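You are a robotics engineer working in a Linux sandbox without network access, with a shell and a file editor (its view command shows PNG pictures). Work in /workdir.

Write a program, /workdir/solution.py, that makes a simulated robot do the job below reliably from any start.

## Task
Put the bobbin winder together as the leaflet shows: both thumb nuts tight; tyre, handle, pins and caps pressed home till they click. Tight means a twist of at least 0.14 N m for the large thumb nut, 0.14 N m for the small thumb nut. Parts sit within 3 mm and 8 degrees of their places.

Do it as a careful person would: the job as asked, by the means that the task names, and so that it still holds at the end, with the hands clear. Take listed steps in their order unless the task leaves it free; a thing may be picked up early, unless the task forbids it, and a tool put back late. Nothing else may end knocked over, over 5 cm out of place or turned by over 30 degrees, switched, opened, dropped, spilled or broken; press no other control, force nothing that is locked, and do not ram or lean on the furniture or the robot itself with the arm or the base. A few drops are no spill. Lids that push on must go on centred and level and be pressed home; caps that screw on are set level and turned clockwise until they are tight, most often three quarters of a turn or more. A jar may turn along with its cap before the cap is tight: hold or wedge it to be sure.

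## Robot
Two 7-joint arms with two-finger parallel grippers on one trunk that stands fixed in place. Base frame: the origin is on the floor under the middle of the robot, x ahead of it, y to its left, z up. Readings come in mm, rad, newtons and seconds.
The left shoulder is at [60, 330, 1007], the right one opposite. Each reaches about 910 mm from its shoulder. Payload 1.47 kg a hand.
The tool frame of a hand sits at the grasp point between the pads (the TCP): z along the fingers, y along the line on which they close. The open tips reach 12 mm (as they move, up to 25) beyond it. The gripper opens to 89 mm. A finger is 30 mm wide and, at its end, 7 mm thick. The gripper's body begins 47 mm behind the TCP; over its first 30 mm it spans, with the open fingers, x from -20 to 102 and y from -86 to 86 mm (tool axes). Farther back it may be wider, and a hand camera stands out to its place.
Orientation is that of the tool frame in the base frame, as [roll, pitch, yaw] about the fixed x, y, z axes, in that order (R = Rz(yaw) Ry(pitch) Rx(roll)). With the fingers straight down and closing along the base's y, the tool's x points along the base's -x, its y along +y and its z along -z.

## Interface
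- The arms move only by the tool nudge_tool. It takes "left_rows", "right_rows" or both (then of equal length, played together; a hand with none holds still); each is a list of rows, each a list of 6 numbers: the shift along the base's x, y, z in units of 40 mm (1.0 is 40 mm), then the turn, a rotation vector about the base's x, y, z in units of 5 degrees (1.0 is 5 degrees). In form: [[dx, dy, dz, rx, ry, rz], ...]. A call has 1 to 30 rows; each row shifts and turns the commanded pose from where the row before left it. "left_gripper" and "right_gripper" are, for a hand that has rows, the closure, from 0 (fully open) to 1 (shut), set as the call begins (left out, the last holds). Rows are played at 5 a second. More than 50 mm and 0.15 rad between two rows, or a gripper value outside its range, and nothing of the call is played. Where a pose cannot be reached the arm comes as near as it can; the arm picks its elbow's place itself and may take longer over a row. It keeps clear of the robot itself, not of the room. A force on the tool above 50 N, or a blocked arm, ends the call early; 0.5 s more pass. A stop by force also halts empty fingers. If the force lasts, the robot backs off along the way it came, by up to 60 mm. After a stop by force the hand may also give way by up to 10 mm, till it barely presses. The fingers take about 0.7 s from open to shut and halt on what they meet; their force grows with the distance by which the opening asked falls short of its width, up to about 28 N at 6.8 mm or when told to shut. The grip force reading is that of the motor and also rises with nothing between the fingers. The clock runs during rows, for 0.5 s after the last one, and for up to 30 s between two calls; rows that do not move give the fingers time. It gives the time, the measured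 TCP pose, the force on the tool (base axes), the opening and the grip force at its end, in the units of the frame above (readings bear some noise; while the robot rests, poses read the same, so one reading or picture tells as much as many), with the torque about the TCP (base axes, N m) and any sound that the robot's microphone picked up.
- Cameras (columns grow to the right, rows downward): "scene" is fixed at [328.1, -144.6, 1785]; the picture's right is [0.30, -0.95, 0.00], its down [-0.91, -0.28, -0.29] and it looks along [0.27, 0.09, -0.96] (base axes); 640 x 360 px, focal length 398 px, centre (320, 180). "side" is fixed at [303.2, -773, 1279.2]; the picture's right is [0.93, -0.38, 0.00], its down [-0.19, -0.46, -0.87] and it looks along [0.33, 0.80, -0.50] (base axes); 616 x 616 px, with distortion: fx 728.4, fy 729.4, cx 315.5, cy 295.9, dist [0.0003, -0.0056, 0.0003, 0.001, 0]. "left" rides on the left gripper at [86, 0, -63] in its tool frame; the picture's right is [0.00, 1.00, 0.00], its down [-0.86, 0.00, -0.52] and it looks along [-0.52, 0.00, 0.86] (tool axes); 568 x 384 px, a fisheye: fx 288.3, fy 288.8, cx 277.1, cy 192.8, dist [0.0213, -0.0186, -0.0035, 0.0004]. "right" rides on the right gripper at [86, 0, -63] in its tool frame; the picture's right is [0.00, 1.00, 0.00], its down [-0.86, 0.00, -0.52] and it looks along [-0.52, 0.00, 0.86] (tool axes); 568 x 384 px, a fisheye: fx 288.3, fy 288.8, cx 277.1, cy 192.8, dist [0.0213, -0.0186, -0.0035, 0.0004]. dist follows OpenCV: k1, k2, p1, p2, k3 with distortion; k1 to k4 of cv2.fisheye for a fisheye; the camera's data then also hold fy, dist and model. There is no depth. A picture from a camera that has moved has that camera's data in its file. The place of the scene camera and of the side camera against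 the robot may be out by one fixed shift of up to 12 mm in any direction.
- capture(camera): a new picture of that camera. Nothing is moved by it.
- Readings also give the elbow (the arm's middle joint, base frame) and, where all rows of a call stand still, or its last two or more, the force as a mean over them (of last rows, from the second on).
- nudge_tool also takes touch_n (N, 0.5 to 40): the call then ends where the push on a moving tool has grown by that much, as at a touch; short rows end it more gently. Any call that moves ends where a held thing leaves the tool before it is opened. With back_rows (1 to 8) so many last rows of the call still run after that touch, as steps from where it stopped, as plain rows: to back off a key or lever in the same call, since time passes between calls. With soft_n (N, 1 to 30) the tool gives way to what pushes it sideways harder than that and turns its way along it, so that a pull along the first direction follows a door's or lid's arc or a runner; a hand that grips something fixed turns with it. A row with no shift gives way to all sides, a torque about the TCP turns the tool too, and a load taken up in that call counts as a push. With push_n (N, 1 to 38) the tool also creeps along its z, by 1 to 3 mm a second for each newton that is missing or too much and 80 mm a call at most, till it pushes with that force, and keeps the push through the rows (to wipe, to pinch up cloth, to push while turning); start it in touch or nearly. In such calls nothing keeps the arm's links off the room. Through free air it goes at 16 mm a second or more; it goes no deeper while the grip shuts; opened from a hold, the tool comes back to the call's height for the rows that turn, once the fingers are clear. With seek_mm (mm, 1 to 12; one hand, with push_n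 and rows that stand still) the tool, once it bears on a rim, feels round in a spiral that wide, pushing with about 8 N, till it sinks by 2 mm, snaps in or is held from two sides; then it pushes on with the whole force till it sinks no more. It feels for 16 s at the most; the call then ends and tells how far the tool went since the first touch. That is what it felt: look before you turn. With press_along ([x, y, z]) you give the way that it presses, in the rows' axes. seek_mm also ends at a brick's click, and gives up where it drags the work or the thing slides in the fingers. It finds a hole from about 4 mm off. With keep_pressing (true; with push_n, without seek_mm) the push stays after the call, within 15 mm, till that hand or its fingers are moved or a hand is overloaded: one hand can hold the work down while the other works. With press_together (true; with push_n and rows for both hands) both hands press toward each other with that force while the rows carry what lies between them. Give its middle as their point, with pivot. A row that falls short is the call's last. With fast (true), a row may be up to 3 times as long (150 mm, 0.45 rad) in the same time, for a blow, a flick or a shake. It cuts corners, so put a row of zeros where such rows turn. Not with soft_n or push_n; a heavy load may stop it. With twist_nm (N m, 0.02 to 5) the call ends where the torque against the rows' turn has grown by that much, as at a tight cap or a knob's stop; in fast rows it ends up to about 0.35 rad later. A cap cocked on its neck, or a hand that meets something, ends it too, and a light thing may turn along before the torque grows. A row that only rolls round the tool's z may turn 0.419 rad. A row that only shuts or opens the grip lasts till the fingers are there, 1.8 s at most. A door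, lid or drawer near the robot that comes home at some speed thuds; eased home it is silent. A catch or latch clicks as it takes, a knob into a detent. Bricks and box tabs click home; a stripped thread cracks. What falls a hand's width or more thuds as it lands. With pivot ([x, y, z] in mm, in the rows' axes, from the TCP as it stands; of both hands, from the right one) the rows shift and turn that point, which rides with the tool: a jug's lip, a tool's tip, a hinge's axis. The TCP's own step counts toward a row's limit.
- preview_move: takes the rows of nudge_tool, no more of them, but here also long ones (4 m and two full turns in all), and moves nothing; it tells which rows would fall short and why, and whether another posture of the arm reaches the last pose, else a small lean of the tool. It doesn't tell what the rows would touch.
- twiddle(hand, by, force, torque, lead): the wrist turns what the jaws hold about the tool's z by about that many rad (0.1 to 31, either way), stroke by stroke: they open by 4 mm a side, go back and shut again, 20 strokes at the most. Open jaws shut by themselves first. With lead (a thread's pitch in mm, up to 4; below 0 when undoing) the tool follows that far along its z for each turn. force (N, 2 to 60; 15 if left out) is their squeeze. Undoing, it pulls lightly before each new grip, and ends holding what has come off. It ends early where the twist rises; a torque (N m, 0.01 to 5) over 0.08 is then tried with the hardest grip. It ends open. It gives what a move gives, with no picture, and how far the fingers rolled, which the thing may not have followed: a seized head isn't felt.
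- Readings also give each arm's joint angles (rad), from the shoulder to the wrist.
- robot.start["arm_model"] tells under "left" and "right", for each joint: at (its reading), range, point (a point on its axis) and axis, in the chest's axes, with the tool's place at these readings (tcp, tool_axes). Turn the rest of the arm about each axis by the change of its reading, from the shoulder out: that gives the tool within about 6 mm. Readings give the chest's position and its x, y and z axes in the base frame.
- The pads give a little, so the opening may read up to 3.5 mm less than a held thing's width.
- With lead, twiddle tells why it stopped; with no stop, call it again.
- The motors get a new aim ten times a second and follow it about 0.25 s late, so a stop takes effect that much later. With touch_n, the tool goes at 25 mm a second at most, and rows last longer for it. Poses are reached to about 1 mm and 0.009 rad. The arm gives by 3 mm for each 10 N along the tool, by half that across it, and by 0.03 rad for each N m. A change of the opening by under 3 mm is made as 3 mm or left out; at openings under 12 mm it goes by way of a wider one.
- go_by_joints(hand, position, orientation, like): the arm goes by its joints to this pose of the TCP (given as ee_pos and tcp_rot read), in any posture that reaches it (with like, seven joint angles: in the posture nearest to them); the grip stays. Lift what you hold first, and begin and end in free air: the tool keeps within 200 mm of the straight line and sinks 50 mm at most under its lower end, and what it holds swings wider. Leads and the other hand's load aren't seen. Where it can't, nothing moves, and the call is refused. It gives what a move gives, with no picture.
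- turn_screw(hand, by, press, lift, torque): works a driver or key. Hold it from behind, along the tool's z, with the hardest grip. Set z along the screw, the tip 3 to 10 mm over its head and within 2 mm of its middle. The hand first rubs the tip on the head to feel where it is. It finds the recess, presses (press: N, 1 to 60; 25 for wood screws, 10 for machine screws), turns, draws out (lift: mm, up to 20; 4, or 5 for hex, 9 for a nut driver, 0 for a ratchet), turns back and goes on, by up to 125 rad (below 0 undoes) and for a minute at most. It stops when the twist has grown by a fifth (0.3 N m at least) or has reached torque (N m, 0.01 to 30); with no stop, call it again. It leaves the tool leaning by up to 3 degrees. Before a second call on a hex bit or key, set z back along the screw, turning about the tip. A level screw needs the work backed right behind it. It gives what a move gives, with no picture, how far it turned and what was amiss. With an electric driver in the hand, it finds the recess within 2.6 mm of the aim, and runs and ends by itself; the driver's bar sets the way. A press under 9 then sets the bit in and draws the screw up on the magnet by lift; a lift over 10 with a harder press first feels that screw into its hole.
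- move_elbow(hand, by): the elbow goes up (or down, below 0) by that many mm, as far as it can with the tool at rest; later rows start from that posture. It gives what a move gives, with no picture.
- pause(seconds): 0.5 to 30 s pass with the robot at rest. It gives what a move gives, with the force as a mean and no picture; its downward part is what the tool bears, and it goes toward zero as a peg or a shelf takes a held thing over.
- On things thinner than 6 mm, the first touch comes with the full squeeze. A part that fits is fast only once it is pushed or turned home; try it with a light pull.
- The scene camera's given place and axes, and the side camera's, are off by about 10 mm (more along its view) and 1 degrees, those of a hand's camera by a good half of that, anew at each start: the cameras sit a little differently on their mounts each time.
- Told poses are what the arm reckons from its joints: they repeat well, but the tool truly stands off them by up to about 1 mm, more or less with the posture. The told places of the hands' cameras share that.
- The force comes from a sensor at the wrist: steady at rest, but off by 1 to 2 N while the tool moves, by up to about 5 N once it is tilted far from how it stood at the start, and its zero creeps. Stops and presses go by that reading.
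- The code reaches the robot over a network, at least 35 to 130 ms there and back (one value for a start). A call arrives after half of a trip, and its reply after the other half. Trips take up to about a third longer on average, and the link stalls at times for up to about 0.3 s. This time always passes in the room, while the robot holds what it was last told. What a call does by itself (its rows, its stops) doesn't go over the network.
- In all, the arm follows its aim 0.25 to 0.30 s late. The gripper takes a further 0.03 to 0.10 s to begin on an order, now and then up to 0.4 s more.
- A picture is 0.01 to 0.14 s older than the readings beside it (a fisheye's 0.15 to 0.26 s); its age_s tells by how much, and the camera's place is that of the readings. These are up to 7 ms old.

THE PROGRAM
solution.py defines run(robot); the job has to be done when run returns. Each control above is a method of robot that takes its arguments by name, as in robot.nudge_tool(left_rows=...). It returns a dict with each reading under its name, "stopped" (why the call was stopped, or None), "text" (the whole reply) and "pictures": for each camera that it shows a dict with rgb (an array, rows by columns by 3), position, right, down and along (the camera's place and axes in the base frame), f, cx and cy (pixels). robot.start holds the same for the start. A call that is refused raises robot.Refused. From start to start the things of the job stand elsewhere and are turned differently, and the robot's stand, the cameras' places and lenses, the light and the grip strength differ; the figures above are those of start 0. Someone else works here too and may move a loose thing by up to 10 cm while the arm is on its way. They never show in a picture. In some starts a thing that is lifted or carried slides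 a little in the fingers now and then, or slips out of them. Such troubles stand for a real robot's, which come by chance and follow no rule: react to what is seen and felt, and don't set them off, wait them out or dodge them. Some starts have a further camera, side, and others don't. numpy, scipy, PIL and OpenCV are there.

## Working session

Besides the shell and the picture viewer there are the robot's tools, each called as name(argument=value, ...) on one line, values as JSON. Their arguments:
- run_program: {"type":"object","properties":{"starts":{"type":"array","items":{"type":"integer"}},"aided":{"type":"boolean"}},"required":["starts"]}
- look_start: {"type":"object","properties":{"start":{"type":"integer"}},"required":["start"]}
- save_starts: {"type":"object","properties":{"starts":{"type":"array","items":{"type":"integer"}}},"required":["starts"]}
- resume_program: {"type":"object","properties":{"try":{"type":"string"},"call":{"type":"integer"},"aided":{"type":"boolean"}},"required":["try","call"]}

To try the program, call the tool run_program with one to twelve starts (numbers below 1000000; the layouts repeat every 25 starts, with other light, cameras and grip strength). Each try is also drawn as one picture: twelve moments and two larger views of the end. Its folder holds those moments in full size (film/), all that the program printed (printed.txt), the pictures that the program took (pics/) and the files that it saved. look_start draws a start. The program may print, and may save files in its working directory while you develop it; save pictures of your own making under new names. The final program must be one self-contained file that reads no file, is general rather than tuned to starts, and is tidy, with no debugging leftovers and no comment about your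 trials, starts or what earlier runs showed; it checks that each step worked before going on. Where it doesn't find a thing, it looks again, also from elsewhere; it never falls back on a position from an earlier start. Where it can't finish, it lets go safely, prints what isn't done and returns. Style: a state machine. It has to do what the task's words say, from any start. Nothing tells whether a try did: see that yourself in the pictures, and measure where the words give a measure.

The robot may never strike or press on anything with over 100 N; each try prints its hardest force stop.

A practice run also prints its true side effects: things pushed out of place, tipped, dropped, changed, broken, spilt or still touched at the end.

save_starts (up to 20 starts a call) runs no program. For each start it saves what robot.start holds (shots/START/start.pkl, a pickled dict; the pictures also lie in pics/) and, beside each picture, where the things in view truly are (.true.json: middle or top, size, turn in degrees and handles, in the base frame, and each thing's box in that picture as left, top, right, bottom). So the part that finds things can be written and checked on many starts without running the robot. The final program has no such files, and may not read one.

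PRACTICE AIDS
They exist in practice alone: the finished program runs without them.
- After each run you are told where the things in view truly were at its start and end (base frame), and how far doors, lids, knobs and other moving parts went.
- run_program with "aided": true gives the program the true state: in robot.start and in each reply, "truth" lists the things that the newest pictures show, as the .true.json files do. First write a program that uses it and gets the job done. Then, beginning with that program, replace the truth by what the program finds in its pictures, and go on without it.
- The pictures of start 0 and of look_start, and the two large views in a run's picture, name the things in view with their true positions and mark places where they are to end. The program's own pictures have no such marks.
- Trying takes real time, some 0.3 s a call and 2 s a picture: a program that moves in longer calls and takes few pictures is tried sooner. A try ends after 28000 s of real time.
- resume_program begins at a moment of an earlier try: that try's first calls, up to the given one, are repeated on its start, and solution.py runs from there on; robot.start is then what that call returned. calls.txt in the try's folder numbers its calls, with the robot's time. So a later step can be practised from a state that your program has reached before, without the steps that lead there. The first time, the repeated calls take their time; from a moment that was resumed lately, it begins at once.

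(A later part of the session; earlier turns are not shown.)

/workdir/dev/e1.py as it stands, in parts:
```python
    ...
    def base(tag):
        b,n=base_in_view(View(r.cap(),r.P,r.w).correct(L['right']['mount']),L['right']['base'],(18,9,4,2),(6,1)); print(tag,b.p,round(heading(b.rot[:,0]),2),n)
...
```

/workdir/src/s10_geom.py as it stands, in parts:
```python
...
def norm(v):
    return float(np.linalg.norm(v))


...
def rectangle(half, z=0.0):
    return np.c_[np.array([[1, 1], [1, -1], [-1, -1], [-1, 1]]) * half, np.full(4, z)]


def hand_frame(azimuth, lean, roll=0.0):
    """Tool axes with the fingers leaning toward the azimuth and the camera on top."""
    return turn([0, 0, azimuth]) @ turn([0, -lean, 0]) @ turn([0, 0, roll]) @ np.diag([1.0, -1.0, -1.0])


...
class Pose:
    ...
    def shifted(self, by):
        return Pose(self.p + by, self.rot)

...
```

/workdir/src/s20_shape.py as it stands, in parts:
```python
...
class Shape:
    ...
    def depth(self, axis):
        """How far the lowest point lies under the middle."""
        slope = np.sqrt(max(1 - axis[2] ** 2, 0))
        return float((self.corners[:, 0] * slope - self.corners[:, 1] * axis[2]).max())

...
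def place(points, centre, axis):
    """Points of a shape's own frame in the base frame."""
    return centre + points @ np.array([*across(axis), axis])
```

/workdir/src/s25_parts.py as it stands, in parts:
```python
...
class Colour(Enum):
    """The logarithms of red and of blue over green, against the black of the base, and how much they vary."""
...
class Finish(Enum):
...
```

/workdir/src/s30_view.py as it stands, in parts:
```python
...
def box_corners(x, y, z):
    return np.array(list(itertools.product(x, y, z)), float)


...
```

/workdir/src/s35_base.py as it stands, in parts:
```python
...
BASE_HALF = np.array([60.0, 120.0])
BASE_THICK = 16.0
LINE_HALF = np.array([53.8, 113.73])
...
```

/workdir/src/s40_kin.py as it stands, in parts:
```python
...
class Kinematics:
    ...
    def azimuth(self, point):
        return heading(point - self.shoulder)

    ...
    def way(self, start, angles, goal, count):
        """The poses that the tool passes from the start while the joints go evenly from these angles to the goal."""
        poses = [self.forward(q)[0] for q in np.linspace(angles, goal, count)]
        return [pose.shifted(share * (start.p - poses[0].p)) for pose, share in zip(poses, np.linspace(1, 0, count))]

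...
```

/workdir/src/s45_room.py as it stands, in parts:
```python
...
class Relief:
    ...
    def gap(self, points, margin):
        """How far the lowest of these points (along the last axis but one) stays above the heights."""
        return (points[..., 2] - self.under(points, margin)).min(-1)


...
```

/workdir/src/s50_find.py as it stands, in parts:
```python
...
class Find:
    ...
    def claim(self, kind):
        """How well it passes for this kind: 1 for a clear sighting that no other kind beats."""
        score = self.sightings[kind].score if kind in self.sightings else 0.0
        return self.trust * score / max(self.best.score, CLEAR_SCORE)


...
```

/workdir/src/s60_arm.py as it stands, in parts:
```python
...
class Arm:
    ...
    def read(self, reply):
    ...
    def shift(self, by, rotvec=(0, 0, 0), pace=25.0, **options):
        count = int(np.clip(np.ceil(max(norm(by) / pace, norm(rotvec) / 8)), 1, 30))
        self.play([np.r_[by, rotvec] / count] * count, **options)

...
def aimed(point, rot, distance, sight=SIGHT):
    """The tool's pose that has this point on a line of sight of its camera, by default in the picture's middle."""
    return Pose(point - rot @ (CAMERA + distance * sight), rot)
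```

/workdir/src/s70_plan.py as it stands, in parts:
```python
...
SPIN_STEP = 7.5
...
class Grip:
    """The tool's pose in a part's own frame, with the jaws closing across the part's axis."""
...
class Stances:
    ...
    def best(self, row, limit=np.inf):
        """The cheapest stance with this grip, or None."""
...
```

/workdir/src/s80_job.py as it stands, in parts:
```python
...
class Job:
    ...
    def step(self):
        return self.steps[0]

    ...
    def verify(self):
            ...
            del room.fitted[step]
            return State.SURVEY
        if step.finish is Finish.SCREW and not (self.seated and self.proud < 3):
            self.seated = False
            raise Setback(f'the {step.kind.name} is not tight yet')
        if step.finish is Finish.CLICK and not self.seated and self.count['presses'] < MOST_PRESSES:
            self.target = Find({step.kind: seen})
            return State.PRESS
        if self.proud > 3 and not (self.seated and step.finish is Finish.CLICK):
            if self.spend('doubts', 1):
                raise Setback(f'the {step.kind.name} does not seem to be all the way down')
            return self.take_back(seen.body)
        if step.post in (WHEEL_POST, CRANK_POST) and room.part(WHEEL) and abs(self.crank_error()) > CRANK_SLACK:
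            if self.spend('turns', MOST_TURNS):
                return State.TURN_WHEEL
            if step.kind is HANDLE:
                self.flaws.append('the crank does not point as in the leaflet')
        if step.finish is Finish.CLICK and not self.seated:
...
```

```bash
cd /workdir; grep -n -B32 -A40 "all the way down" runs/029_start29/out.txt | cut -c1-200
```

```text
324-   base 55 [737.    -9.79 755.61] -0.1
325-   on post [(0.5, 0, 0.51, 0.89), (0.5, 0, 0.51, 0.89)]
326-Fitted: tension disc
327-INSPECT #767 tension spring t=1125 cpu=89
328-   seen tension spring [532.3 228.7 745.6] moved [-0.6  0.4  0. ] tilt 0 hd 170 m 0.33 c 0.82 tension_spring:10
329-INSPECT #777 tension spring t=1138 cpu=90
330-   nothing at tension spring [ 494. -160.  746.]
331-INSPECT #788 tension spring t=1154 cpu=90
332-   nothing at tension spring [ 988. -251.  767.]
333-INSPECT #794 tension spring t=1164 cpu=91
334-   nothing at tension spring [708.  48. 790.]
335-INSPECT #803 tension spring t=1176 cpu=91
336-   nothing at tension spring [797. -77. 762.]
337-INSPECT #811 tension spring t=1188 cpu=92
338-   seen tension spring [532.2 229.  746.2] moved [-0.1  0.2  0.6] tilt 0 hd 125 m 0.34 c 0.82 tension_spring:9
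339-PLAN #820 tension spring t=1203 cpu=92
340-PICK #820 tension spring t=1203 cpu=94
341-  carry 1.4 grip 0.5 [l l5 to-11 y0 top o21 c0.0] [l l5 to-6 y0 top o21 c0.8]
342-   hover [ 0.31 -0.25 -0.02] 0.34 7
343-    #828 tcp [-206.9  239.2   17. ] F [ 0.1  0.  -0.2] w 20.8 {'touch_n': 6} 
344-    #829 tcp [-205.9  238.7   12.7] F [ 0.3  0.1 -0.2] w 20.8 {'touch_n': 4} 
345-    #830 tcp [-205.9  239.1   11.7] F [0.4 0.  0.4] w 13.7  
346-FIT #831 tension spring t=1220 cpu=94
347-   base 72 [736.68  -9.7  755.61] -0.11
348-   held [-0.04  0.07 -0.03] 0.2 m 0.40 slid [-0.21  0.09 -0.04] 1.5 m 0.43
349-    #838 foot [-31.5  58.1  39. ] F [ 0.1 -0.2 -0.2] w 13.7 {'touch_n': 4} 
350-    #839 foot [-31.5  57.9  26. ] F [ 0.  -0.3  0. ] w 13.7 {'touch_n': 6} 
351-    #840 foot [-31.1  57.7  20.6] F [ 0.9 -0.6  3.3] w 13.7 {'touch_n': 4} 
352-VERIFY #842 tension spring t=1236 cpu=94
353-    #844 tcp [-33.   58.9 100. ] F [ 0.4  0.3 -0.5] w 0.0  
354-   base 57 [737.08  -9.82 755.61] -0.11
355-   on post [(-0.4, 0, 0.27, 0.89), (3.2, 0, 0.3, 0.89)]
356:Setback in VERIFY: the tension spring has not gone all the way down
357-RECOVER #852 tension spring t=1246 cpu=95
358-INSPECT #854 tension spring t=1252 cpu=95
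359-   seen tension spring [705.2  48.4 781.1] moved [-0.1 -0.2 -3.6] tilt 0 hd 176 m 0.35 c 0.90 tension_spring:7
360-INSPECT #861 tension spring t=1260 cpu=96
361-SURVEY #861 tension spring t=1260 cpu=96
362-   find cotton spool [772. 265. 769.] tilt 0 cotton_spool:75
363-   find spool cap [677. 265. 753.] tilt 0 spool_cap:55
364-   find spool pin [624. 456. 748.] tilt 99 spool_pin:52
365-   find thread guide [823. 173. 755.] tilt 90 thread_guide:43 tension_spring:21
366-   find brass bobbin [ 584. -468.  746.] tilt 0 brass_bobbin:43 small_thumb_nut:34
367-   find felt pad [677. 195. 756.] tilt 0 felt_pad:39
368-   find bobbin cap [ 672. -260.  755.] tilt 0 bobbin_cap:34
369-   find small thumb nut [722. 191. 754.] tilt 0 small_thumb_nut:22 brass_bobbin:12
370-   find tension spring [ 493. -490.  746.] tilt 73 tension_spring:8
371-INSPECT #942 tension spring t=1347 cpu=119
372-   nothing at tension spring [ 493. -490.  746.]
373-INSPECT #954 tension spring t=1383 cpu=120
374-   nothing at tension spring [796. -69. 762.]
375-INSPECT #964 tension spring t=1398 cpu=121
376-   seen tension spring [705.2  47.  783.7] moved [-0.2 -0.5  1.1] tilt 0 hd -121 m 0.40 c 0.87 tension_spring:9
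377-PLAN #974 tension spring t=1412 cpu=121
378-PICK #974 tension spring t=1412 cpu=122
379-  carry 2.4 grip 0.4 [l l5 to-44 y-0 top o21 c1.0] [l l5 to16 y0 top o21 c1.0]
380-   hover [-0.5  -0.63 -0.02] 0.34 7
381-    #982 tcp [-32.8  57.2  55. ] F [-0.1 -0.1 -0.5] w 20.8 {'touch_n': 6} 
382-    #983 tcp [-33.1  57.2  48.7] F [-0.1 -0.2 -0.8] w 20.8 {'touch_n': 4} 
383-    #984 tcp [-33.2  57.2  48.8] F [ 0.  -0.2 -0.6] w 13.7  
384-FIT #985 tension spring t=1430 cpu=123
385-   base 97 [736.64  -9.86 755.61] -0.08
386-   held [-0.07 -0.07  0.04] 0.3 m 0.33 slid [ 0.19  0.22 -3.1 ] 1.4 m 0.43
387-    #993 foot [-32.2  57.2  39.6] F [ 0.4 -0.1 -0.6] w 13.7 {'touch_n': 4} 
388-    #994 foot [-31.7  57.3  25.8] F [ 0.  -0.1 -0.6] w 13.7 {'touch_n': 6} 
389-    #995 foot [-31.4  56.9  22.1] F [ 0.5 -0.1 -0.1] w 13.7 {'touch_n': 4} stopped in row 6 (left hand): TOUCH
390-VERIFY #997 tension spring t=1446 cpu=123
391-    #999 tcp [-33.3  57.8  99.6] F [ 0.3 -0.1 -0.9] w 0.0  
392-   base 40 [736.64  -9.86 755.61] -0.08
393-   on post [(-1.1, 0, 0.35, 0.9), (-1.1, 0, 0.35, 0.9)]
394-Fitted: tension spring
395-INSPECT #1007 small thumb nut t=1456 cpu=124
396-   seen small thumb nut [721.7 190.2 753.9] moved [-0.2 -0.4 -0.1] tilt 0 hd 135 m 0.50 c 0.53 small_thumb_nut:28 brass_bobbin:13
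```

```bash
cd /workdir; python - <<'E'
p='src/s80_job.py'; s=open(p).read()
s=s.replace("""        if self.proud > 3 and not (self.seated and step.finish is Finish.CLICK):
""","""        if self.proud > (3 if not self.seated else 6 if step.finish is Finish.REST else np.inf):
""")
open(p,'w').write(s)
E
cat > dev/build.py <<'E'
import glob,re,ast,sys
out=[open('/workdir/src/head.txt').read()]
for f in sorted(glob.glob('/workdir/src/s*.py')):
    L=[l for l in open(f).read().split('\n') if not re.match(r'from s\d\d_\w+ import',l) and not l.rstrip().endswith('#DEV')]
    out.append('\n'.join(L).strip('\n')+'\n')
text=out[0].rstrip('\n')+'\n\n'+'\n\n'.join(out[1:])
text=re.sub(r'\n{4,}','\n\n\n',text)
dest=sys.argv[1] if len(sys.argv)>1 else '/workdir/dev/built.py'
open(dest,'w').write(text)
tree=ast.parse(text)
used=[n.id for n in ast.walk(tree) if isinstance(n,ast.Name) and isinstance(n.ctx,ast.Load)]+[n.attr for n in ast.walk(tree) if isinstance(n,ast.Attribute) and isinstance(n.ctx,ast.Load)]
defs=[n.name for n in ast.walk(tree) if isinstance(n,(ast.FunctionDef,ast.ClassDef))]+[n.id for n in ast.walk(tree) if isinstance(n,ast.Name) and isinstance(n.ctx,ast.Store)]+[n.attr for n in ast.walk(tree) if isinstance(n,ast.Attribute) and isinstance(n.ctx,ast.Store)]
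defs+=[a.asname or a.name for n in ast.walk(tree) if isinstance(n,(ast.Import,ast.ImportFrom)) for a in n.names]
print('unused:',sorted(set(defs)-set(used)))
import builtins
args={a.arg for n in ast.walk(tree) if isinstance(n,ast.arguments) for a in n.args+n.kwonlyargs+[x for x in (n.vararg,n.kwarg) if x]}|{n.name for n in ast.walk(tree) if isinstance(n,ast.ExceptHandler)}
print('undefined:',sorted({n.id for n in ast.walk(tree) if isinstance(n,ast.Name)}-set(defs)-args-set(dir(builtins))))
for fn in ast.walk(tree):
    if isinstance(fn,ast.FunctionDef):
        loads={n.id for n in ast.walk(fn) if isinstance(n,ast.Name) and isinstance(n.ctx,ast.Load)}
        st={n.id for n in ast.walk(fn) if isinstance(n,ast.Name) and isinstance(n.ctx,ast.Store)}|{a.arg for a in fn.args.args}
        if st-loads-{'_','self'}: print('unused local',fn.name,st-loads-{'_','self'})
L=text.split('\n'); print(len(L),'lines; long:',sum(len(l)>120 for l in L))
E
cat > src/head.txt <<'E'
"""Puts the bobbin winder together.

The hand cameras are calibrated on the gold line of the winder's base. Every part is a turned shape, and is found by
fitting its outline to the edges in several views. For each step of the leaflet a state machine (Job) looks at the part,
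plans a grip, stands the part up if need be, feels it onto its post, presses or screws it home, and looks at the result.
"""
E
python dev/build.py; awk 'length>120 && !/#DEV$/ {print FILENAME":"FNR": "$0}' src/s*.py
```

```text
unused: ['_', '__init__', '__matmul__', 'inspect', 'leave', 'pick', 'recover', 'screw', 'set_down', 'survey', 'turn_wheel', 'verify']
undefined: []
2663 lines; long: 15
src/s25_parts.py:53:                                         (2.4, 42.2), (1.7, 43), (0, 43), (0, 17), (4.4, 17)]), (4, 19.7), (Colour.STEEL,))
src/s45_room.py:121:         rims = [self.base.out(rectangle(half, z)) for half, z in ((LINE_HALF, 0), (BASE_HALF, 0), (BASE_HALF, -BASE_THICK))]
src/s50_find.py:288:     alike = [kind for kind in dict.fromkeys(kinds) if kind in find.sightings or set(kind.colours) & set(old.kind.colours)]
src/s50_find.py:297:     return min(fresh, key=lambda new: norm(new.best.body.centre - old.centre) / 4 - new.claim(old.kind) * 10, default=None)
src/s60_arm.py:175:             start, end = (place.shifted(UP * (lift + max(30 - gap(place), 0))) for place, lift in ((origin, rise), (pose, fall)))
src/s60_arm.py:209:         middle = Pose(np.r_[(start.p[:2] + end.p[:2] + 2 * way[12].p[:2]) / 4, max(start.p[2], end.p[2]) + 10], way[12].rot)
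src/s70_plan.py:54:                 cost += 4 * max(1 - hold / min(np.ptp(band), 12), 0) ** 2 + (middle[0] / 16) ** 2 + (middle[0] / 11) ** 4
src/s70_plan.py:90:     HAND_KEYS = np.r_[box_corners((101,), (-20, 20), (-71,)), box_corners((-26,), (-52, 0, 52), (-47,)), [[-59, 0, -84]]]
src/s70_plan.py:111:         places = self.centres[cols] + np.einsum('cij,gj->gci', self.frames[cols], [self.grips[row].tool.p for row in rows])
src/s70_plan.py:151:                 return replace(self.settled[row, start], opening=opening, cost=totals[row, start], sweep=steps * SPIN_STEP)
src/s70_plan.py:316:         """All poses in which the part may be left on this spot; the nearer to upright and to the ground, the cheaper."""
src/s80_job.py:180:             poses = [aimed(point, hand_frame(arm.joints.azimuth(point), lean + more, roll), distance) for more in range(0, 30, 5)]
src/s80_job.py:376:             body = replace(body, centre=body.centre + UP * (body.shape.height / 2 - body.shape.depth(body.axis)), axis=UP)
src/s80_job.py:509:             arm.shift(-UP * (feed + (stroke < 2)), [0, 0, -stance.sweep], pivot=(nut.centre - arm.pose.p).tolist(), twist_nm=0.12)
src/s80_job.py:519:         """Turns on in small steps till the twist is ample or the fingers only slip, and tells whether the nut is tight."""
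```

```bash
cd /workdir; python - <<'E'
def sub(p,a,b):
    s=open('src/'+p).read(); assert s.count(a)==1,(p,a,s.count(a)); open('src/'+p,'w').write(s.replace(a,b))
sub('s25_parts.py',"""(2.4, 42.2), (1.7, 43), (0, 43), (0, 17), (4.4, 17)]), (4, 19.7), (Colour.STEEL,))""","""(2.4, 42.2), (1.7, 43), (0, 43), (0, 17), (4.4, 17)]),
               (4, 19.7), (Colour.STEEL,))""")
sub('s45_room.py',"""        rims = [self.base.out(rectangle(half, z)) for half, z in ((LINE_HALF, 0), (BASE_HALF, 0), (BASE_HALF, -BASE_THICK))]
""","""        rims = [self.base.out(rectangle(half, z))
                for half, z in ((LINE_HALF, 0), (BASE_HALF, 0), (BASE_HALF, -BASE_THICK))]
""")
sub('s50_find.py',"""    alike = [kind for kind in dict.fromkeys(kinds) if kind in find.sightings or set(kind.colours) & set(old.kind.colours)]
""","""    alike = [kind for kind in dict.fromkeys(kinds)
             if kind in find.sightings or set(kind.colours) & set(old.kind.colours)]
""")
sub('s50_find.py',"""    return min(fresh, key=lambda new: norm(new.best.body.centre - old.centre) / 4 - new.claim(old.kind) * 10, default=None)
""","""    return min(fresh, default=None,
               key=lambda new: norm(new.best.body.centre - old.centre) / 4 - new.claim(old.kind) * 10)
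""")
sub('s60_arm.py',"""            start, end = (place.shifted(UP * (lift + max(30 - gap(place), 0))) for place, lift in ((origin, rise), (pose, fall)))
""","""            start = origin.shifted(UP * (rise + max(30 - gap(origin), 0)))
            end = pose.shifted(UP * (fall + max(30 - gap(pose), 0)))
""")
sub('s60_arm.py',"""        middle = Pose(np.r_[(start.p[:2] + end.p[:2] + 2 * way[12].p[:2]) / 4, max(start.p[2], end.p[2]) + 10], way[12].rot)
""","""        halfway = (start.p + end.p + 2 * way[12].p) / 4
        middle = Pose(np.r_[halfway[:2], max(start.p[2], end.p[2]) + 10], way[12].rot)
""")
sub('s70_plan.py',"""                cost += 4 * max(1 - hold / min(np.ptp(band), 12), 0) ** 2 + (middle[0] / 16) ** 2 + (middle[0] / 11) ** 4
                grips.append(Grip(lean, tool, width, cost + 4 * np.exp(-middle[1] / 2.0)))
""","""                cost += 4 * max(1 - hold / min(np.ptp(band), 12), 0) ** 2
                cost += (middle[0] / 16) ** 2 + (middle[0] / 11) ** 4 + 4 * np.exp(-middle[1] / 2.0)
                grips.append(Grip(lean, tool, width, cost))
""")
sub('s70_plan.py',"""    HAND_KEYS = np.r_[box_corners((101,), (-20, 20), (-71,)), box_corners((-26,), (-52, 0, 52), (-47,)), [[-59, 0, -84]]]
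""","""    HAND_KEYS = np.r_[box_corners((101,), (-20, 20), (-71,)), box_corners((-26,), (-52, 0, 52), (-47,)),
                      [[-59, 0, -84]]]
""")
sub('s70_plan.py',"""        places = self.centres[cols] + np.einsum('cij,gj->gci', self.frames[cols], [self.grips[row].tool.p for row in rows])
""","""        tools = [self.grips[row].tool.p for row in rows]
        places = self.centres[cols] + np.einsum('cij,gj->gci', self.frames[cols], tools)
""")
sub('s70_plan.py',"""                return replace(self.settled[row, start], opening=opening, cost=totals[row, start], sweep=steps * SPIN_STEP)
""","""                return replace(self.settled[row, start], opening=opening, cost=totals[row, start],
                               sweep=steps * SPIN_STEP)
""")
sub('s70_plan.py','''"""All poses in which the part may be left on this spot; the nearer to upright and to the ground, the cheaper."""''','''"""Poses in which the part may be left on this spot; the nearer to upright and to the ground, the cheaper."""''')
sub('s80_job.py',"""            poses = [aimed(point, hand_frame(arm.joints.azimuth(point), lean + more, roll), distance) for more in range(0, 30, 5)]
""","""            poses = [aimed(point, hand_frame(arm.joints.azimuth(point), lean + more, roll), distance)
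                     for more in range(0, 30, 5)]
""")
sub('s80_job.py',"""            body = replace(body, centre=body.centre + UP * (body.shape.height / 2 - body.shape.depth(body.axis)), axis=UP)
""","""            rise = body.shape.height / 2 - body.shape.depth(body.axis)
            body = replace(body, centre=body.centre + UP * rise, axis=UP)
""")
sub('s80_job.py',"""            arm.shift(-UP * (feed + (stroke < 2)), [0, 0, -stance.sweep], pivot=(nut.centre - arm.pose.p).tolist(), twist_nm=0.12)
""","""            arm.shift(-UP * (feed + (stroke < 2)), [0, 0, -stance.sweep], pivot=(nut.centre - arm.pose.p).tolist(),
                      twist_nm=0.12)
""")
sub('s80_job.py','''"""Turns on in small steps till the twist is ample or the fingers only slip, and tells whether the nut is tight."""''','''"""Turns on in small steps till the twist is ample or the fingers slip; tells whether the nut is tight."""''')
E
python dev/build.py; python -c "import sys; sys.path[:0]=['src','dev']; import harness"; cat solution.py
```

```text
unused: ['_', '__init__', '__matmul__', 'inspect', 'leave', 'pick', 'recover', 'screw', 'set_down', 'survey', 'turn_wheel', 'verify']
undefined: []
2676 lines; long: 0
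import sys; sys.path.insert(0,'/workdir/dev')
from harness import play
def run(robot): play(robot)
```

run_program(starts=[50,51,52,53,54,55,56,57,58,59,60,61])

```text
start 50: the program ran to its end; ended at 2155 s after 1498 calls; force stops 0; side effects: none; picture: runs/038_start50/film.png
truly, at the start (base frame, mm): brass spacer middle [837.0, -165.0, 745.0], turned 104.0 degrees; brass spacer middle [639.0, -24.0, 745.0], turned 78.0 degrees; bobbin spindle middle [713.0, -350.0, 761.0], turned -34.0 degrees; brass bobbin middle [832.0, -22.0, 746.0], turned -97.0 degrees; drive wheel middle [620.0, -376.0, 753.0], turned -7.0 degrees; tension disc middle [607.0, 302.0, 758.0], turned -94.0 degrees; tension disc middle [611.0, 362.0, 758.0], turned -94.0 degrees; tension spring middle [532.0, 411.0, 746.0], turned -57.0 degrees; felt pad middle [683.0, 313.0, 758.0], turned -94.0 degrees; cotton spool middle [782.0, 376.0, 769.0], turned -94.0 degrees; rubber tyre middle [728.0, -61.0, 751.0], turned 151.0 degrees; bobbin cap middle [672.0, -160.0, 755.0], turned -90.0 degrees; large thumb nut middle [566.0, -34.0, 747.0], turned -174.0 degrees; crank handle middle [590.0, 65.0, 749.0], turned 62.0 degrees; small thumb nut middle [723.0, 452.0, 754.0], turned -116.0 degrees; spool pin middle [751.0, 337.0, 756.0], turned 168.0 degrees
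truly, at the end (base frame, mm): brass spacer middle [737.0, 31.0, 761.0], turned 135.0 degrees; brass spacer middle [737.0, 91.0, 761.0], turned 79.0 degrees; bobbin spindle middle [736.0, 91.0, 787.0], turned -13.0 degrees; brass bobbin middle [736.0, 91.0, 793.0], turned -105.0 degrees; drive wheel middle [737.0, 31.0, 779.0], turned -91.0 degrees; tension disc middle [704.0, 148.0, 773.0], turned 72.0 degrees; tension disc middle [704.0, 148.0, 768.0], turned -87.0 degrees; tension spring middle [705.0, 148.0, 782.0], turned -35.0 degrees; felt pad middle [767.0, 183.0, 780.0], turned -115.0 degrees; cotton spool middle [766.0, 183.0, 803.0], turned -109.0 degrees; rubber tyre middle [736.0, 91.0, 773.0], turned 160.0 degrees; bobbin cap middle [736.0, 91.0, 808.0], turned -79.0 degrees; large thumb nut middle [737.0, 30.0, 797.0], turned -159.0 degrees; crank handle middle [736.0, -2.0, 796.0], turned -31.0 degrees; small thumb nut middle [704.0, 148.0, 794.0], turned -57.0 degrees; spool pin middle [766.0, 183.0, 795.0], turned 54.0 degrees

start 51: the program ran to its end; ended at 2304 s after 1680 calls; force stops 1, the hardest at 50 N; side effects: none; picture: runs/038_start51/film.png
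truly, at the start (base frame, mm): brass spacer middle [760.0, -270.0, 753.0], turned 30.0 degrees; brass spacer middle [775.0, -225.0, 753.0], turned 119.0 degrees; bobbin spindle middle [589.0, 28.0, 761.0], turned 120.0 degrees; brass bobbin middle [624.0, -390.0, 754.0], turned -103.0 degrees; drive wheel middle [759.0, -408.0, 761.0], turned -166.0 degrees; tension disc middle [607.0, 178.0, 758.0], turned -92.0 degrees; tension disc middle [608.0, 238.0, 758.0], turned -92.0 degrees; tension spring middle [688.0, 337.0, 754.0], turned -14.0 degrees; felt pad middle [682.0, 192.0, 758.0], turned -91.0 degrees; cotton spool middle [779.0, 259.0, 769.0], turned -92.0 degrees; rubber tyre middle [627.0, -99.0, 744.0], turned 155.0 degrees; bobbin cap middle [668.0, -271.0, 755.0], turned -88.0 degrees; large thumb nut middle [570.0, -235.0, 755.0], turned 62.0 degrees; crank handle middle [811.0, -182.0, 756.0], turned -12.0 degrees; small thumb nut middle [736.0, 428.0, 746.0], turned 125.0 degrees; spool pin middle [728.0, 171.0, 756.0], turned 59.0 degrees
truly, at the end (base frame, mm): brass spacer middle [737.0, -70.0, 761.0], turned 55.0 degrees; brass spacer middle [737.0, -9.0, 761.0], turned 120.0 degrees; bobbin spindle middle [736.0, -9.0, 787.0], turned 101.0 degrees; brass bobbin middle [736.0, -9.0, 793.0], turned -72.0 degrees; drive wheel middle [737.0, -70.0, 779.0], turned -91.0 degrees; tension disc middle [705.0, 48.0, 773.0], turned -103.0 degrees; tension disc middle [704.0, 48.0, 768.0], turned -114.0 degrees; tension spring middle [705.0, 47.0, 782.0], turned -59.0 degrees; felt pad middle [767.0, 82.0, 780.0], turned -100.0 degrees; cotton spool middle [766.0, 81.0, 803.0], turned -107.0 degrees; rubber tyre middle [736.0, -9.0, 773.0],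 turned 137.0 degrees; bobbin cap middle [736.0, -9.0, 808.0], turned 2.0 degrees; large thumb nut middle [737.0, -70.0, 798.0], turned 87.0 degrees; crank handle middle [736.0, -103.0, 796.0], turned -120.0 degrees; small thumb nut middle [705.0, 48.0, 794.0], turned 73.0 degrees; spool pin middle [767.0, 82.0, 795.0], turned -90.0 degrees

start 52: the program ran to its end; ended at 2117 s after 1387 calls; force stops 0; side effects: none; picture: runs/038_start52/film.png
truly, at the start (base frame, mm): brass spacer middle [640.0, -291.0, 753.0], turned -76.0 degrees; brass spacer middle [563.0, 43.0, 745.0], turned -168.0 degrees; bobbin spindle middle [587.0, -441.0, 749.0], turned 12.0 degrees; brass bobbin middle [532.0, -241.0, 746.0], turned 19.0 degrees; drive wheel middle [806.0, -366.0, 761.0], turned 87.0 degrees; tension disc middle [604.0, 189.0, 758.0], turned -91.0 degrees; tension disc middle [605.0, 249.0, 758.0], turned -91.0 degrees; tension spring middle [661.0, 472.0, 746.0], turned 168.0 degrees; felt pad middle [679.0, 204.0, 758.0], turned -91.0 degrees; cotton spool middle [775.0, 273.0, 769.0], turned -91.0 degrees; rubber tyre middle [682.0, -439.0, 744.0], turned -17.0 degrees; bobbin cap middle [672.0, -260.0, 755.0], turned -90.0 degrees; large thumb nut middle [720.0, -249.0, 755.0], turned 149.0 degrees; crank handle middle [816.0, 12.0, 748.0], turned 89.0 degrees; small thumb nut middle [768.0, 221.0, 754.0], turned 33.0 degrees; spool pin middle [529.0, 271.0, 748.0], turned -133.0 degrees
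truly, at the end (base frame, mm): brass spacer middle [737.0, -9.0, 761.0], turned -67.0 degrees; brass spacer middle [737.0, -69.0, 761.0], turned -175.0 degrees; bobbin spindle middle [737.0, -9.0, 787.0], turned 55.0 degrees; brass bobbin middle [737.0, -9.0, 793.0], turned 32.0 degrees; drive wheel middle [737.0, -69.0, 779.0], turned -91.0 degrees; tension disc middle [704.0, 48.0, 768.0], turned -112.0 degrees; tension disc middle [704.0, 48.0, 773.0], turned 33.0 degrees; tension spring middle [704.0, 47.0, 782.0], turned 121.0 degrees; felt pad middle [766.0, 83.0, 780.0], turned -105.0 degrees; cotton spool middle [766.0, 83.0, 803.0], turned -105.0 degrees; rubber tyre middle [737.0, -9.0, 773.0], turned 6.0 degrees; bobbin cap middle [737.0, -9.0, 808.0], turned -84.0 degrees; large thumb nut middle [737.0, -70.0, 798.0], turned -180.0 degrees; crank handle middle [736.0, -102.0, 796.0], turned -121.0 degrees; small thumb nut middle [705.0, 48.0, 794.0], turned 72.0 degrees; spool pin middle [766.0, 83.0, 795.0], turned 113.0 degrees

start 53: the program ran to its end; ended at 2064 s after 1426 calls; force stops 0; side effects: none; picture: runs/038_start53/film.png
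truly, at the start (base frame, mm): brass spacer middle [613.0, -12.0, 745.0], turned 63.0 degrees; brass spacer middle [830.0, 112.0, 745.0], turned 41.0 degrees; bobbin spindle middle [623.0, 107.0, 761.0], turned -121.0 degrees; brass bobbin middle [594.0, -350.0, 746.0], turned 106.0 degrees; drive wheel middle [720.0, -304.0, 761.0], turned -160.0 degrees; tension disc middle [598.0, 289.0, 758.0], turned -88.0 degrees; tension disc middle [596.0, 349.0, 758.0], turned -88.0 degrees; tension spring middle [747.0, 321.0, 754.0], turned 114.0 degrees; felt pad middle [672.0, 306.0, 758.0], turned -88.0 degrees; cotton spool middle [765.0, 379.0, 769.0], turned -88.0 degrees; rubber tyre middle [522.0, -289.0, 744.0], turned -13.0 degrees; bobbin cap middle [672.0, -160.0, 755.0], turned -90.0 degrees; large thumb nut middle [679.0, -394.0, 747.0], turned -112.0 degrees; crank handle middle [609.0, 60.0, 748.0], turned -99.0 degrees; small thumb nut middle [634.0, 543.0, 746.0], turned -7.0 degrees; spool pin middle [781.0, 250.0, 751.0], turned -29.0 degrees
truly, at the end (base frame, mm): brass spacer middle [737.0, 90.0, 761.0], turned 71.0 degrees; brass spacer middle [737.0, 30.0, 761.0], turned 21.0 degrees; bobbin spindle middle [737.0, 91.0, 787.0], turned -130.0 degrees; brass bobbin middle [737.0, 90.0, 793.0], turned 136.0 degrees; drive wheel middle [737.0, 30.0, 779.0], turned -90.0 degrees; tension disc middle [705.0, 147.0, 768.0], turned -73.0 degrees; tension disc middle [705.0, 148.0, 773.0], turned -126.0 degrees; tension spring middle [706.0, 147.0, 782.0], turned 168.0 degrees; felt pad middle [767.0, 182.0, 780.0], turned -103.0 degrees; cotton spool middle [767.0, 182.0, 803.0], turned -111.0 degrees; rubber tyre middle [737.0, 91.0, 773.0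], turned 9.0 degrees; bobbin cap middle [737.0, 91.0, 808.0], turned -70.0 degrees; large thumb nut middle [737.0, 30.0, 797.0], turned -75.0 degrees; crank handle middle [737.0, -3.0, 796.0], turned -166.0 degrees; small thumb nut middle [705.0, 148.0, 794.0], turned -45.0 degrees; spool pin middle [767.0, 182.0, 795.0], turned 83.0 degrees

start 54: the program ran to its end; ended at 1911 s after 1293 calls; force stops 0; side effects: none; picture: runs/038_start54/film.png
truly, at the start (base frame, mm): brass spacer middle [698.0, -404.0, 753.0], turned -134.0 degrees; brass spacer middle [525.0, -239.0, 745.0], turned 9.0 degrees; bobbin spindle middle [564.0, -132.0, 761.0], turned -35.0 degrees; brass bobbin middle [584.0, -469.0, 746.0], turned -96.0 degrees; drive wheel middle [803.0, -390.0, 761.0], turned 39.0 degrees; tension disc middle [602.0, 180.0, 758.0], turned -90.0 degrees; tension disc middle [602.0, 240.0, 758.0], turned -90.0 degrees; tension spring middle [532.0, 229.0, 746.0], turned 179.0 degrees; felt pad middle [677.0, 195.0, 758.0], turned -90.0 degrees; cotton spool middle [772.0, 265.0, 769.0], turned -90.0 degrees; rubber tyre middle [559.0, -389.0, 749.0], turned 59.0 degrees; bobbin cap middle [672.0, -260.0, 755.0], turned -90.0 degrees; large thumb nut middle [619.0, -261.0, 755.0], turned 143.0 degrees; crank handle middle [697.0, -202.0, 757.0], turned 128.0 degrees; small thumb nut middle [722.0, 190.0, 754.0], turned -62.0 degrees; spool pin middle [624.0, 457.0, 748.0], turned 9.0 degrees
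truly, at the end (base frame, mm): brass spacer middle [737.0, -69.0, 761.0], turned 148.0 degrees; brass spacer middle [737.0, -9.0, 761.0], turned 15.0 degrees; bobbin spindle middle [736.0, -9.0, 787.0], turned -35.0 degrees; brass bobbin middle [736.0, -9.0, 793.0], turned -58.0 degrees; drive wheel middle [737.0, -69.0, 779.0], turned -92.0 degrees; tension disc middle [705.0, 48.0, 773.0], turned -131.0 degrees; tension disc middle [705.0, 48.0, 768.0], turned -120.0 degrees; tension spring middle [705.0, 49.0, 782.0], turned 156.0 degrees; felt pad middle [767.0, 82.0, 780.0], turned -97.0 degrees; cotton spool middle [767.0, 82.0, 803.0], turned -112.0 degrees; rubber tyre middle [736.0, -9.0, 773.0], turned 72.0 degrees; bobbin cap middle [736.0, -9.0, 808.0], turned 30.0 degrees; large thumb nut middle [737.0, -70.0, 798.0], turned 173.0 degrees; crank handle middle [736.0, -102.0, 796.0], turned -97.0 degrees; small thumb nut middle [705.0, 48.0, 794.0], turned -59.0 degrees; spool pin middle [767.0, 83.0, 795.0], turned 90.0 degrees

start 55: the program ran to its end; ended at 1851 s after 1321 calls; force stops 0; side effects: none; picture: runs/038_start55/film.png
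truly, at the start (base frame, mm): brass spacer middle [547.0, -117.0, 745.0], turned 172.0 degrees; brass spacer middle [607.0, -64.0, 745.0], turned -110.0 degrees; bobbin spindle middle [817.0, -268.0, 769.0], turned 51.0 degrees; brass bobbin middle [725.0, -150.0, 750.0], turned -177.0 degrees; drive wheel middle [690.0, -374.0, 761.0], turned -180.0 degrees; tension disc middle [602.0, 180.0, 758.0], turned -90.0 degrees; tension disc middle [602.0, 240.0, 758.0], turned -90.0 degrees; tension spring middle [540.0, 16.0, 746.0], turned 156.0 degrees; felt pad middle [677.0, 195.0, 758.0], turned -90.0 degrees; cotton spool middle [772.0, 265.0, 769.0], turned -90.0 degrees; rubber tyre middle [624.0, -501.0, 744.0], turned 56.0 degrees; bobbin cap middle [672.0, -260.0, 755.0], turned -90.0 degrees; large thumb nut middle [616.0, -282.0, 755.0], turned 61.0 degrees; crank handle middle [527.0, -176.0, 748.0], turned 101.0 degrees; small thumb nut middle [836.0, 348.0, 749.0], turned -16.0 degrees; spool pin middle [811.0, 445.0, 748.0], turned -55.0 degrees
truly, at the end (base frame, mm): brass spacer middle [737.0, -10.0, 761.0], turned 163.0 degrees; brass spacer middle [737.0, -70.0, 761.0], turned -121.0 degrees; bobbin spindle middle [736.0, -9.0, 787.0], turned 77.0 degrees; brass bobbin middle [736.0, -9.0, 793.0], turned 143.0 degrees; drive wheel middle [737.0, -69.0, 779.0], turned -91.0 degrees; tension disc middle [705.0, 48.0, 773.0], turned 32.0 degrees; tension disc middle [705.0, 48.0, 768.0], turned -112.0 degrees; tension spring middle [704.0, 48.0, 782.0], turned 150.0 degrees; felt pad middle [766.0, 82.0, 780.0], turned -97.0 degrees; cotton spool middle [767.0, 82.0, 803.0], turned -113.0 degrees; rubber tyre middle [736.0, -9.0, 773.0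], turned -154.0 degrees; bobbin cap middle [736.0, -9.0, 808.0], turned -83.0 degrees; large thumb nut middle [737.0, -70.0, 798.0], turned -19.0 degrees; crank handle middle [736.0, -102.0, 796.0], turned 24.0 degrees; small thumb nut middle [705.0, 48.0, 794.0], turned -45.0 degrees; spool pin middle [767.0, 82.0, 795.0], turned 98.0 degrees

start 56: the program ran to its end; ended at 2632 s after 1876 calls; force stops 0; side effects: none; picture: runs/038_start56/film.png
truly, at the start (base frame, mm): brass spacer middle [642.0, -225.0, 753.0], turned -70.0 degrees; brass spacer middle [630.0, -84.0, 745.0], turned 11.0 degrees; bobbin spindle middle [812.0, -171.0, 769.0], turned -128.0 degrees; brass bobbin middle [519.0, -251.0, 746.0], turned -41.0 degrees; drive wheel middle [682.0, -397.0, 761.0], turned 88.0 degrees; tension disc middle [591.0, 220.0, 758.0], turned -99.0 degrees; tension disc middle [600.0, 279.0, 758.0], turned -99.0 degrees; tension spring middle [600.0, 38.0, 746.0], turned 35.0 degrees; felt pad middle [667.0, 223.0, 758.0], turned -99.0 degrees; cotton spool middle [772.0, 278.0, 769.0], turned -99.0 degrees; rubber tyre middle [541.0, -120.0, 744.0], turned 132.0 degrees; bobbin cap middle [672.0, -260.0, 755.0], turned -90.0 degrees; large thumb nut middle [530.0, -327.0, 747.0], turned -151.0 degrees; crank handle middle [512.0, -42.0, 749.0], turned -148.0 degrees; small thumb nut middle [514.0, 403.0, 746.0], turned -68.0 degrees; spool pin middle [833.0, 402.0, 751.0], turned 139.0 degrees
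truly, at the end (base frame, mm): brass spacer middle [737.0, -69.0, 761.0], turned -75.0 degrees; brass spacer middle [737.0, -9.0, 761.0], turned 3.0 degrees; bobbin spindle middle [737.0, -9.0, 787.0], turned -122.0 degrees; brass bobbin middle [737.0, -9.0, 793.0], turned -27.0 degrees; drive wheel middle [737.0, -69.0, 779.0], turned -88.0 degrees; tension disc middle [705.0, 48.0, 773.0], turned -113.0 degrees; tension disc middle [705.0, 48.0, 768.0], turned -174.0 degrees; tension spring middle [704.0, 48.0, 782.0], turned -138.0 degrees; felt pad middle [767.0, 83.0, 780.0], turned -114.0 degrees; cotton spool middle [766.0, 82.0, 803.0], turned -114.0 degrees; rubber tyre middle [737.0, -9.0, 773.0], turned 128.0 degrees; bobbin cap middle [737.0, -9.0, 808.0], turned -75.0 degrees; large thumb nut middle [737.0, -70.0, 798.0], turned -119.0 degrees; crank handle middle [738.0, -102.0, 796.0], turned -159.0 degrees; small thumb nut middle [705.0, 48.0, 794.0], turned -108.0 degrees; spool pin middle [766.0, 83.0, 795.0], turned 80.0 degrees

start 57: the program ran to its end; ended at 1853 s after 1339 calls; force stops 0; side effects: none; picture: runs/038_start57/film.png
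truly, at the start (base frame, mm): brass spacer middle [556.0, -286.0, 749.0], turned 98.0 degrees; brass spacer middle [595.0, 93.0, 745.0], turned 100.0 degrees; bobbin spindle middle [716.0, -194.0, 769.0], turned -26.0 degrees; brass bobbin middle [656.0, -311.0, 754.0], turned -99.0 degrees; drive wheel middle [806.0, -367.0, 761.0], turned 153.0 degrees; tension disc middle [618.0, 182.0, 758.0], turned -86.0 degrees; tension disc middle [613.0, 242.0, 758.0], turned -86.0 degrees; tension spring middle [740.0, 324.0, 754.0], turned 16.0 degrees; felt pad middle [692.0, 203.0, 758.0], turned -86.0 degrees; cotton spool middle [781.0, 280.0, 769.0], turned -86.0 degrees; rubber tyre middle [586.0, -92.0, 744.0], turned -153.0 degrees; bobbin cap middle [672.0, -260.0, 755.0], turned -90.0 degrees; large thumb nut middle [617.0, -205.0, 755.0], turned 68.0 degrees; crank handle middle [643.0, -80.0, 748.0], turned -161.0 degrees; small thumb nut middle [758.0, 408.0, 749.0], turned 40.0 degrees; spool pin middle [593.0, 371.0, 754.0], turned 32.0 degrees
truly, at the end (base frame, mm): brass spacer middle [736.0, -69.0, 761.0], turned -145.0 degrees; brass spacer middle [736.0, -9.0, 761.0], turned 79.0 degrees; bobbin spindle middle [736.0, -9.0, 787.0], turned -7.0 degrees; brass bobbin middle [736.0, -9.0, 793.0], turned -75.0 degrees; drive wheel middle [737.0, -69.0, 779.0], turned -88.0 degrees; tension disc middle [704.0, 48.0, 773.0], turned -101.0 degrees; tension disc middle [705.0, 49.0, 768.0], turned -108.0 degrees; tension spring middle [705.0, 49.0, 782.0], turned -6.0 degrees; felt pad middle [766.0, 82.0, 780.0], turned -100.0 degrees; cotton spool middle [767.0, 82.0, 803.0], turned -100.0 degrees; rubber tyre middle [736.0, -9.0, 773.0], turned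 -153.0 degrees; bobbin cap middle [736.0, -9.0, 808.0], turned -118.0 degrees; large thumb nut middle [737.0, -70.0, 798.0], turned 111.0 degrees; crank handle middle [738.0, -102.0, 796.0], turned -121.0 degrees; small thumb nut middle [705.0, 48.0, 794.0], turned -81.0 degrees; spool pin middle [767.0, 82.0, 795.0], turned 113.0 degrees

start 58: the program ran to its end; ended at 2115 s after 1520 calls; force stops 0; side effects: winder guide on the floor; picture: runs/038_start58/film.png
truly, at the start (base frame, mm): brass spacer middle [632.0, -347.0, 753.0], turned 30.0 degrees; brass spacer middle [636.0, -169.0, 753.0], turned 37.0 degrees; bobbin spindle middle [502.0, -20.0, 761.0], turned 81.0 degrees; brass bobbin middle [524.0, -78.0, 746.0], turned -6.0 degrees; drive wheel middle [500.0, -325.0, 759.0], turned -134.0 degrees; tension disc middle [552.0, 230.0, 758.0], turned -90.0 degrees; tension disc middle [552.0, 290.0, 758.0], turned -90.0 degrees; tension spring middle [565.0, 384.0, 754.0], turned -84.0 degrees; felt pad middle [627.0, 245.0, 758.0], turned -90.0 degrees; cotton spool middle [722.0, 315.0, 769.0], turned -90.0 degrees; rubber tyre middle [806.0, -201.0, 744.0], turned -2.0 degrees; bobbin cap middle [622.0, -210.0, 755.0], turned -90.0 degrees; large thumb nut middle [535.0, -146.0, 755.0], turned -84.0 degrees; crank handle middle [740.0, -213.0, 756.0], turned -137.0 degrees; small thumb nut middle [686.0, 198.0, 754.0], turned -146.0 degrees; spool pin middle [846.0, 313.0, 748.0], turned -160.0 degrees
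truly, at the end (base frame, mm): brass spacer middle [686.0, -20.0, 761.0], turned -44.0 degrees; brass spacer middle [686.0, 40.0, 761.0], turned 98.0 degrees; bobbin spindle middle [687.0, 41.0, 787.0], turned 27.0 degrees; brass bobbin middle [524.0, -78.0, 746.0], turned -6.0 degrees; drive wheel middle [687.0, -20.0, 779.0], turned -89.0 degrees; tension disc middle [655.0, 98.0, 773.0], turned -157.0 degrees; tension disc middle [655.0, 98.0, 768.0], turned -75.0 degrees; tension spring middle [655.0, 99.0, 782.0], turned -31.0 degrees; felt pad middle [627.0, 245.0, 758.0], turned -90.0 degrees; cotton spool middle [722.0, 315.0, 769.0], turned -90.0 degrees; rubber tyre middle [687.0, 41.0, 773.0], turned 14.0 degrees; bobbin cap middle [622.0, -210.0, 755.0], turned -90.0 degrees; large thumb nut middle [687.0, -20.0, 798.0], turned -54.0 degrees; crank handle middle [687.0, -53.0, 796.0], turned -172.0 degrees; small thumb nut middle [655.0, 98.0, 794.0], turned -96.0 degrees; spool pin middle [717.0, 132.0, 795.0], turned 120.0 degrees

start 59: the program ran to its end; ended at 1915 s after 1305 calls; force stops 0; side effects: none; picture: runs/038_start59/film.png
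truly, at the start (base frame, mm): brass spacer middle [681.0, -288.0, 753.0], turned -97.0 degrees; brass spacer middle [659.0, -327.0, 745.0], turned 76.0 degrees; bobbin spindle middle [539.0, -156.0, 761.0], turned -140.0 degrees; brass bobbin middle [840.0, -24.0, 746.0], turned -95.0 degrees; drive wheel middle [844.0, -205.0, 759.0], turned -121.0 degrees; tension disc middle [589.0, 282.0, 758.0], turned -94.0 degrees; tension disc middle [593.0, 342.0, 758.0], turned -94.0 degrees; tension spring middle [643.0, 518.0, 746.0], turned -153.0 degrees; felt pad middle [664.0, 292.0, 758.0], turned -94.0 degrees; cotton spool middle [764.0, 355.0, 769.0], turned -94.0 degrees; rubber tyre middle [722.0, -238.0, 752.0], turned -121.0 degrees; bobbin cap middle [672.0, -160.0, 755.0], turned -90.0 degrees; large thumb nut middle [558.0, -36.0, 747.0], turned -155.0 degrees; crank handle middle [715.0, -93.0, 756.0], turned -66.0 degrees; small thumb nut middle [796.0, 284.0, 754.0], turned 109.0 degrees; spool pin middle [708.0, 299.0, 756.0], turned -90.0 degrees
truly, at the end (base frame, mm): brass spacer middle [736.0, 31.0, 761.0], turned -78.0 degrees; brass spacer middle [737.0, 91.0, 761.0], turned -169.0 degrees; bobbin spindle middle [737.0, 91.0, 787.0], turned -122.0 degrees; brass bobbin middle [737.0, 91.0, 793.0], turned -79.0 degrees; drive wheel middle [737.0, 31.0, 779.0], turned -91.0 degrees; tension disc middle [704.0, 149.0, 773.0], turned 154.0 degrees; tension disc middle [705.0, 149.0, 768.0], turned -87.0 degrees; tension spring middle [705.0, 148.0, 782.0], turned -140.0 degrees; felt pad middle [767.0, 183.0, 780.0], turned -109.0 degrees; cotton spool middle [766.0, 182.0, 803.0], turned -117.0 degrees; rubber tyre middle [737.0, 91.0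, 773.0], turned -88.0 degrees; bobbin cap middle [737.0, 91.0, 808.0], turned 16.0 degrees; large thumb nut middle [737.0, 30.0, 797.0], turned -138.0 degrees; crank handle middle [736.0, -2.0, 796.0], turned 98.0 degrees; small thumb nut middle [705.0, 148.0, 794.0], turned 82.0 degrees; spool pin middle [766.0, 182.0, 795.0], turned -143.0 degrees

start 60: the program ran to its end; ended at 2461 s after 1731 calls; force stops 0; side effects: none; picture: runs/038_start60/film.png
truly, at the start (base frame, mm): brass spacer middle [625.0, 29.0, 745.0], turned 18.0 degrees; brass spacer middle [535.0, 44.0, 745.0], turned -27.0 degrees; bobbin spindle middle [565.0, -177.0, 761.0], turned 48.0 degrees; brass bobbin middle [587.0, -519.0, 746.0], turned -142.0 degrees; drive wheel middle [755.0, -452.0, 761.0], turned -71.0 degrees; tension disc middle [602.0, 130.0, 758.0], turned -90.0 degrees; tension disc middle [602.0, 190.0, 758.0], turned -90.0 degrees; tension spring middle [532.0, 157.0, 746.0], turned -176.0 degrees; felt pad middle [677.0, 145.0, 758.0], turned -90.0 degrees; cotton spool middle [772.0, 215.0, 769.0], turned -90.0 degrees; rubber tyre middle [560.0, -341.0, 750.0], turned -108.0 degrees; bobbin cap middle [672.0, -310.0, 755.0], turned -90.0 degrees; large thumb nut middle [509.0, -183.0, 747.0], turned -134.0 degrees; crank handle middle [543.0, -251.0, 748.0], turned -85.0 degrees; small thumb nut middle [685.0, 413.0, 746.0], turned -82.0 degrees; spool pin middle [579.0, -86.0, 748.0], turned -161.0 degrees
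truly, at the end (base frame, mm): brass spacer middle [736.0, -59.0, 761.0], turned -5.0 degrees; brass spacer middle [736.0, -119.0, 761.0], turned -109.0 degrees; bobbin spindle middle [736.0, -59.0, 787.0], turned 55.0 degrees; brass bobbin middle [736.0, -59.0, 793.0], turned -102.0 degrees; drive wheel middle [736.0, -119.0, 779.0], turned -90.0 degrees; tension disc middle [704.0, -2.0, 773.0], turned -89.0 degrees; tension disc middle [705.0, -2.0, 768.0], turned -109.0 degrees; tension spring middle [705.0, -2.0, 782.0], turned 168.0 degrees; felt pad middle [766.0, 32.0, 780.0], turned -97.0 degrees; cotton spool middle [766.0, 33.0, 803.0], turned -105.0 degrees; rubber tyre middle [736.0, -59.0, 772.0], turned 31.0 degrees; bobbin cap middle [736.0, -59.0, 808.0], turned -106.0 degrees; large thumb nut middle [736.0, -120.0, 798.0], turned -127.0 degrees; crank handle middle [736.0, -152.0, 796.0], turned -6.0 degrees; small thumb nut middle [704.0, -2.0, 794.0], turned -57.0 degrees; spool pin middle [766.0, 32.0, 795.0], turned -150.0 degrees

start 61: the program ran to its end; ended at 2125 s after 1514 calls; force stops 0; side effects: none; picture: runs/038_start61/film.png
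truly, at the start (base frame, mm): brass spacer middle [558.0, 18.0, 745.0], turned -83.0 degrees; brass spacer middle [591.0, 67.0, 745.0], turned 83.0 degrees; bobbin spindle middle [590.0, 200.0, 761.0], turned -124.0 degrees; brass bobbin middle [629.0, -318.0, 750.0], turned -1.0 degrees; drive wheel middle [829.0, -317.0, 760.0], turned 91.0 degrees; tension disc middle [608.0, 276.0, 758.0], turned -90.0 degrees; tension disc middle [608.0, 336.0, 758.0], turned -90.0 degrees; tension spring middle [648.0, 93.0, 746.0], turned 133.0 degrees; felt pad middle [683.0, 291.0, 758.0], turned -90.0 degrees; cotton spool middle [777.0, 362.0, 769.0], turned -90.0 degrees; rubber tyre middle [729.0, -290.0, 752.0], turned 175.0 degrees; bobbin cap middle [675.0, -169.0, 755.0], turned -94.0 degrees; large thumb nut middle [516.0, -307.0, 747.0], turned -173.0 degrees; crank handle middle [861.0, -207.0, 749.0], turned 144.0 degrees; small thumb nut middle [556.0, 566.0, 746.0], turned -95.0 degrees; spool pin middle [555.0, 303.0, 753.0], turned -113.0 degrees
truly, at the end (base frame, mm): brass spacer middle [737.0, 91.0, 761.0], turned -67.0 degrees; brass spacer middle [736.0, 30.0, 761.0], turned 85.0 degrees; bobbin spindle middle [736.0, 91.0, 787.0], turned -139.0 degrees; brass bobbin middle [737.0, 91.0, 793.0], turned 123.0 degrees; drive wheel middle [736.0, 31.0, 779.0], turned -90.0 degrees; tension disc middle [705.0, 148.0, 773.0], turned -148.0 degrees; tension disc middle [704.0, 148.0, 768.0], turned -112.0 degrees; tension spring middle [705.0, 149.0, 782.0], turned 61.0 degrees; felt pad middle [767.0, 183.0, 780.0], turned -105.0 degrees; cotton spool middle [766.0, 183.0, 803.0], turned -120.0 degrees; rubber tyre middle [736.0, 91.0, 773.0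], turned -168.0 degrees; bobbin cap middle [736.0, 91.0, 808.0], turned -109.0 degrees; large thumb nut middle [736.0, 30.0, 798.0], turned -147.0 degrees; crank handle middle [736.0, -2.0, 796.0], turned -122.0 degrees; small thumb nut middle [704.0, 148.0, 794.0], turned -75.0 degrees; spool pin middle [766.0, 183.0, 795.0], turned 85.0 degrees
```

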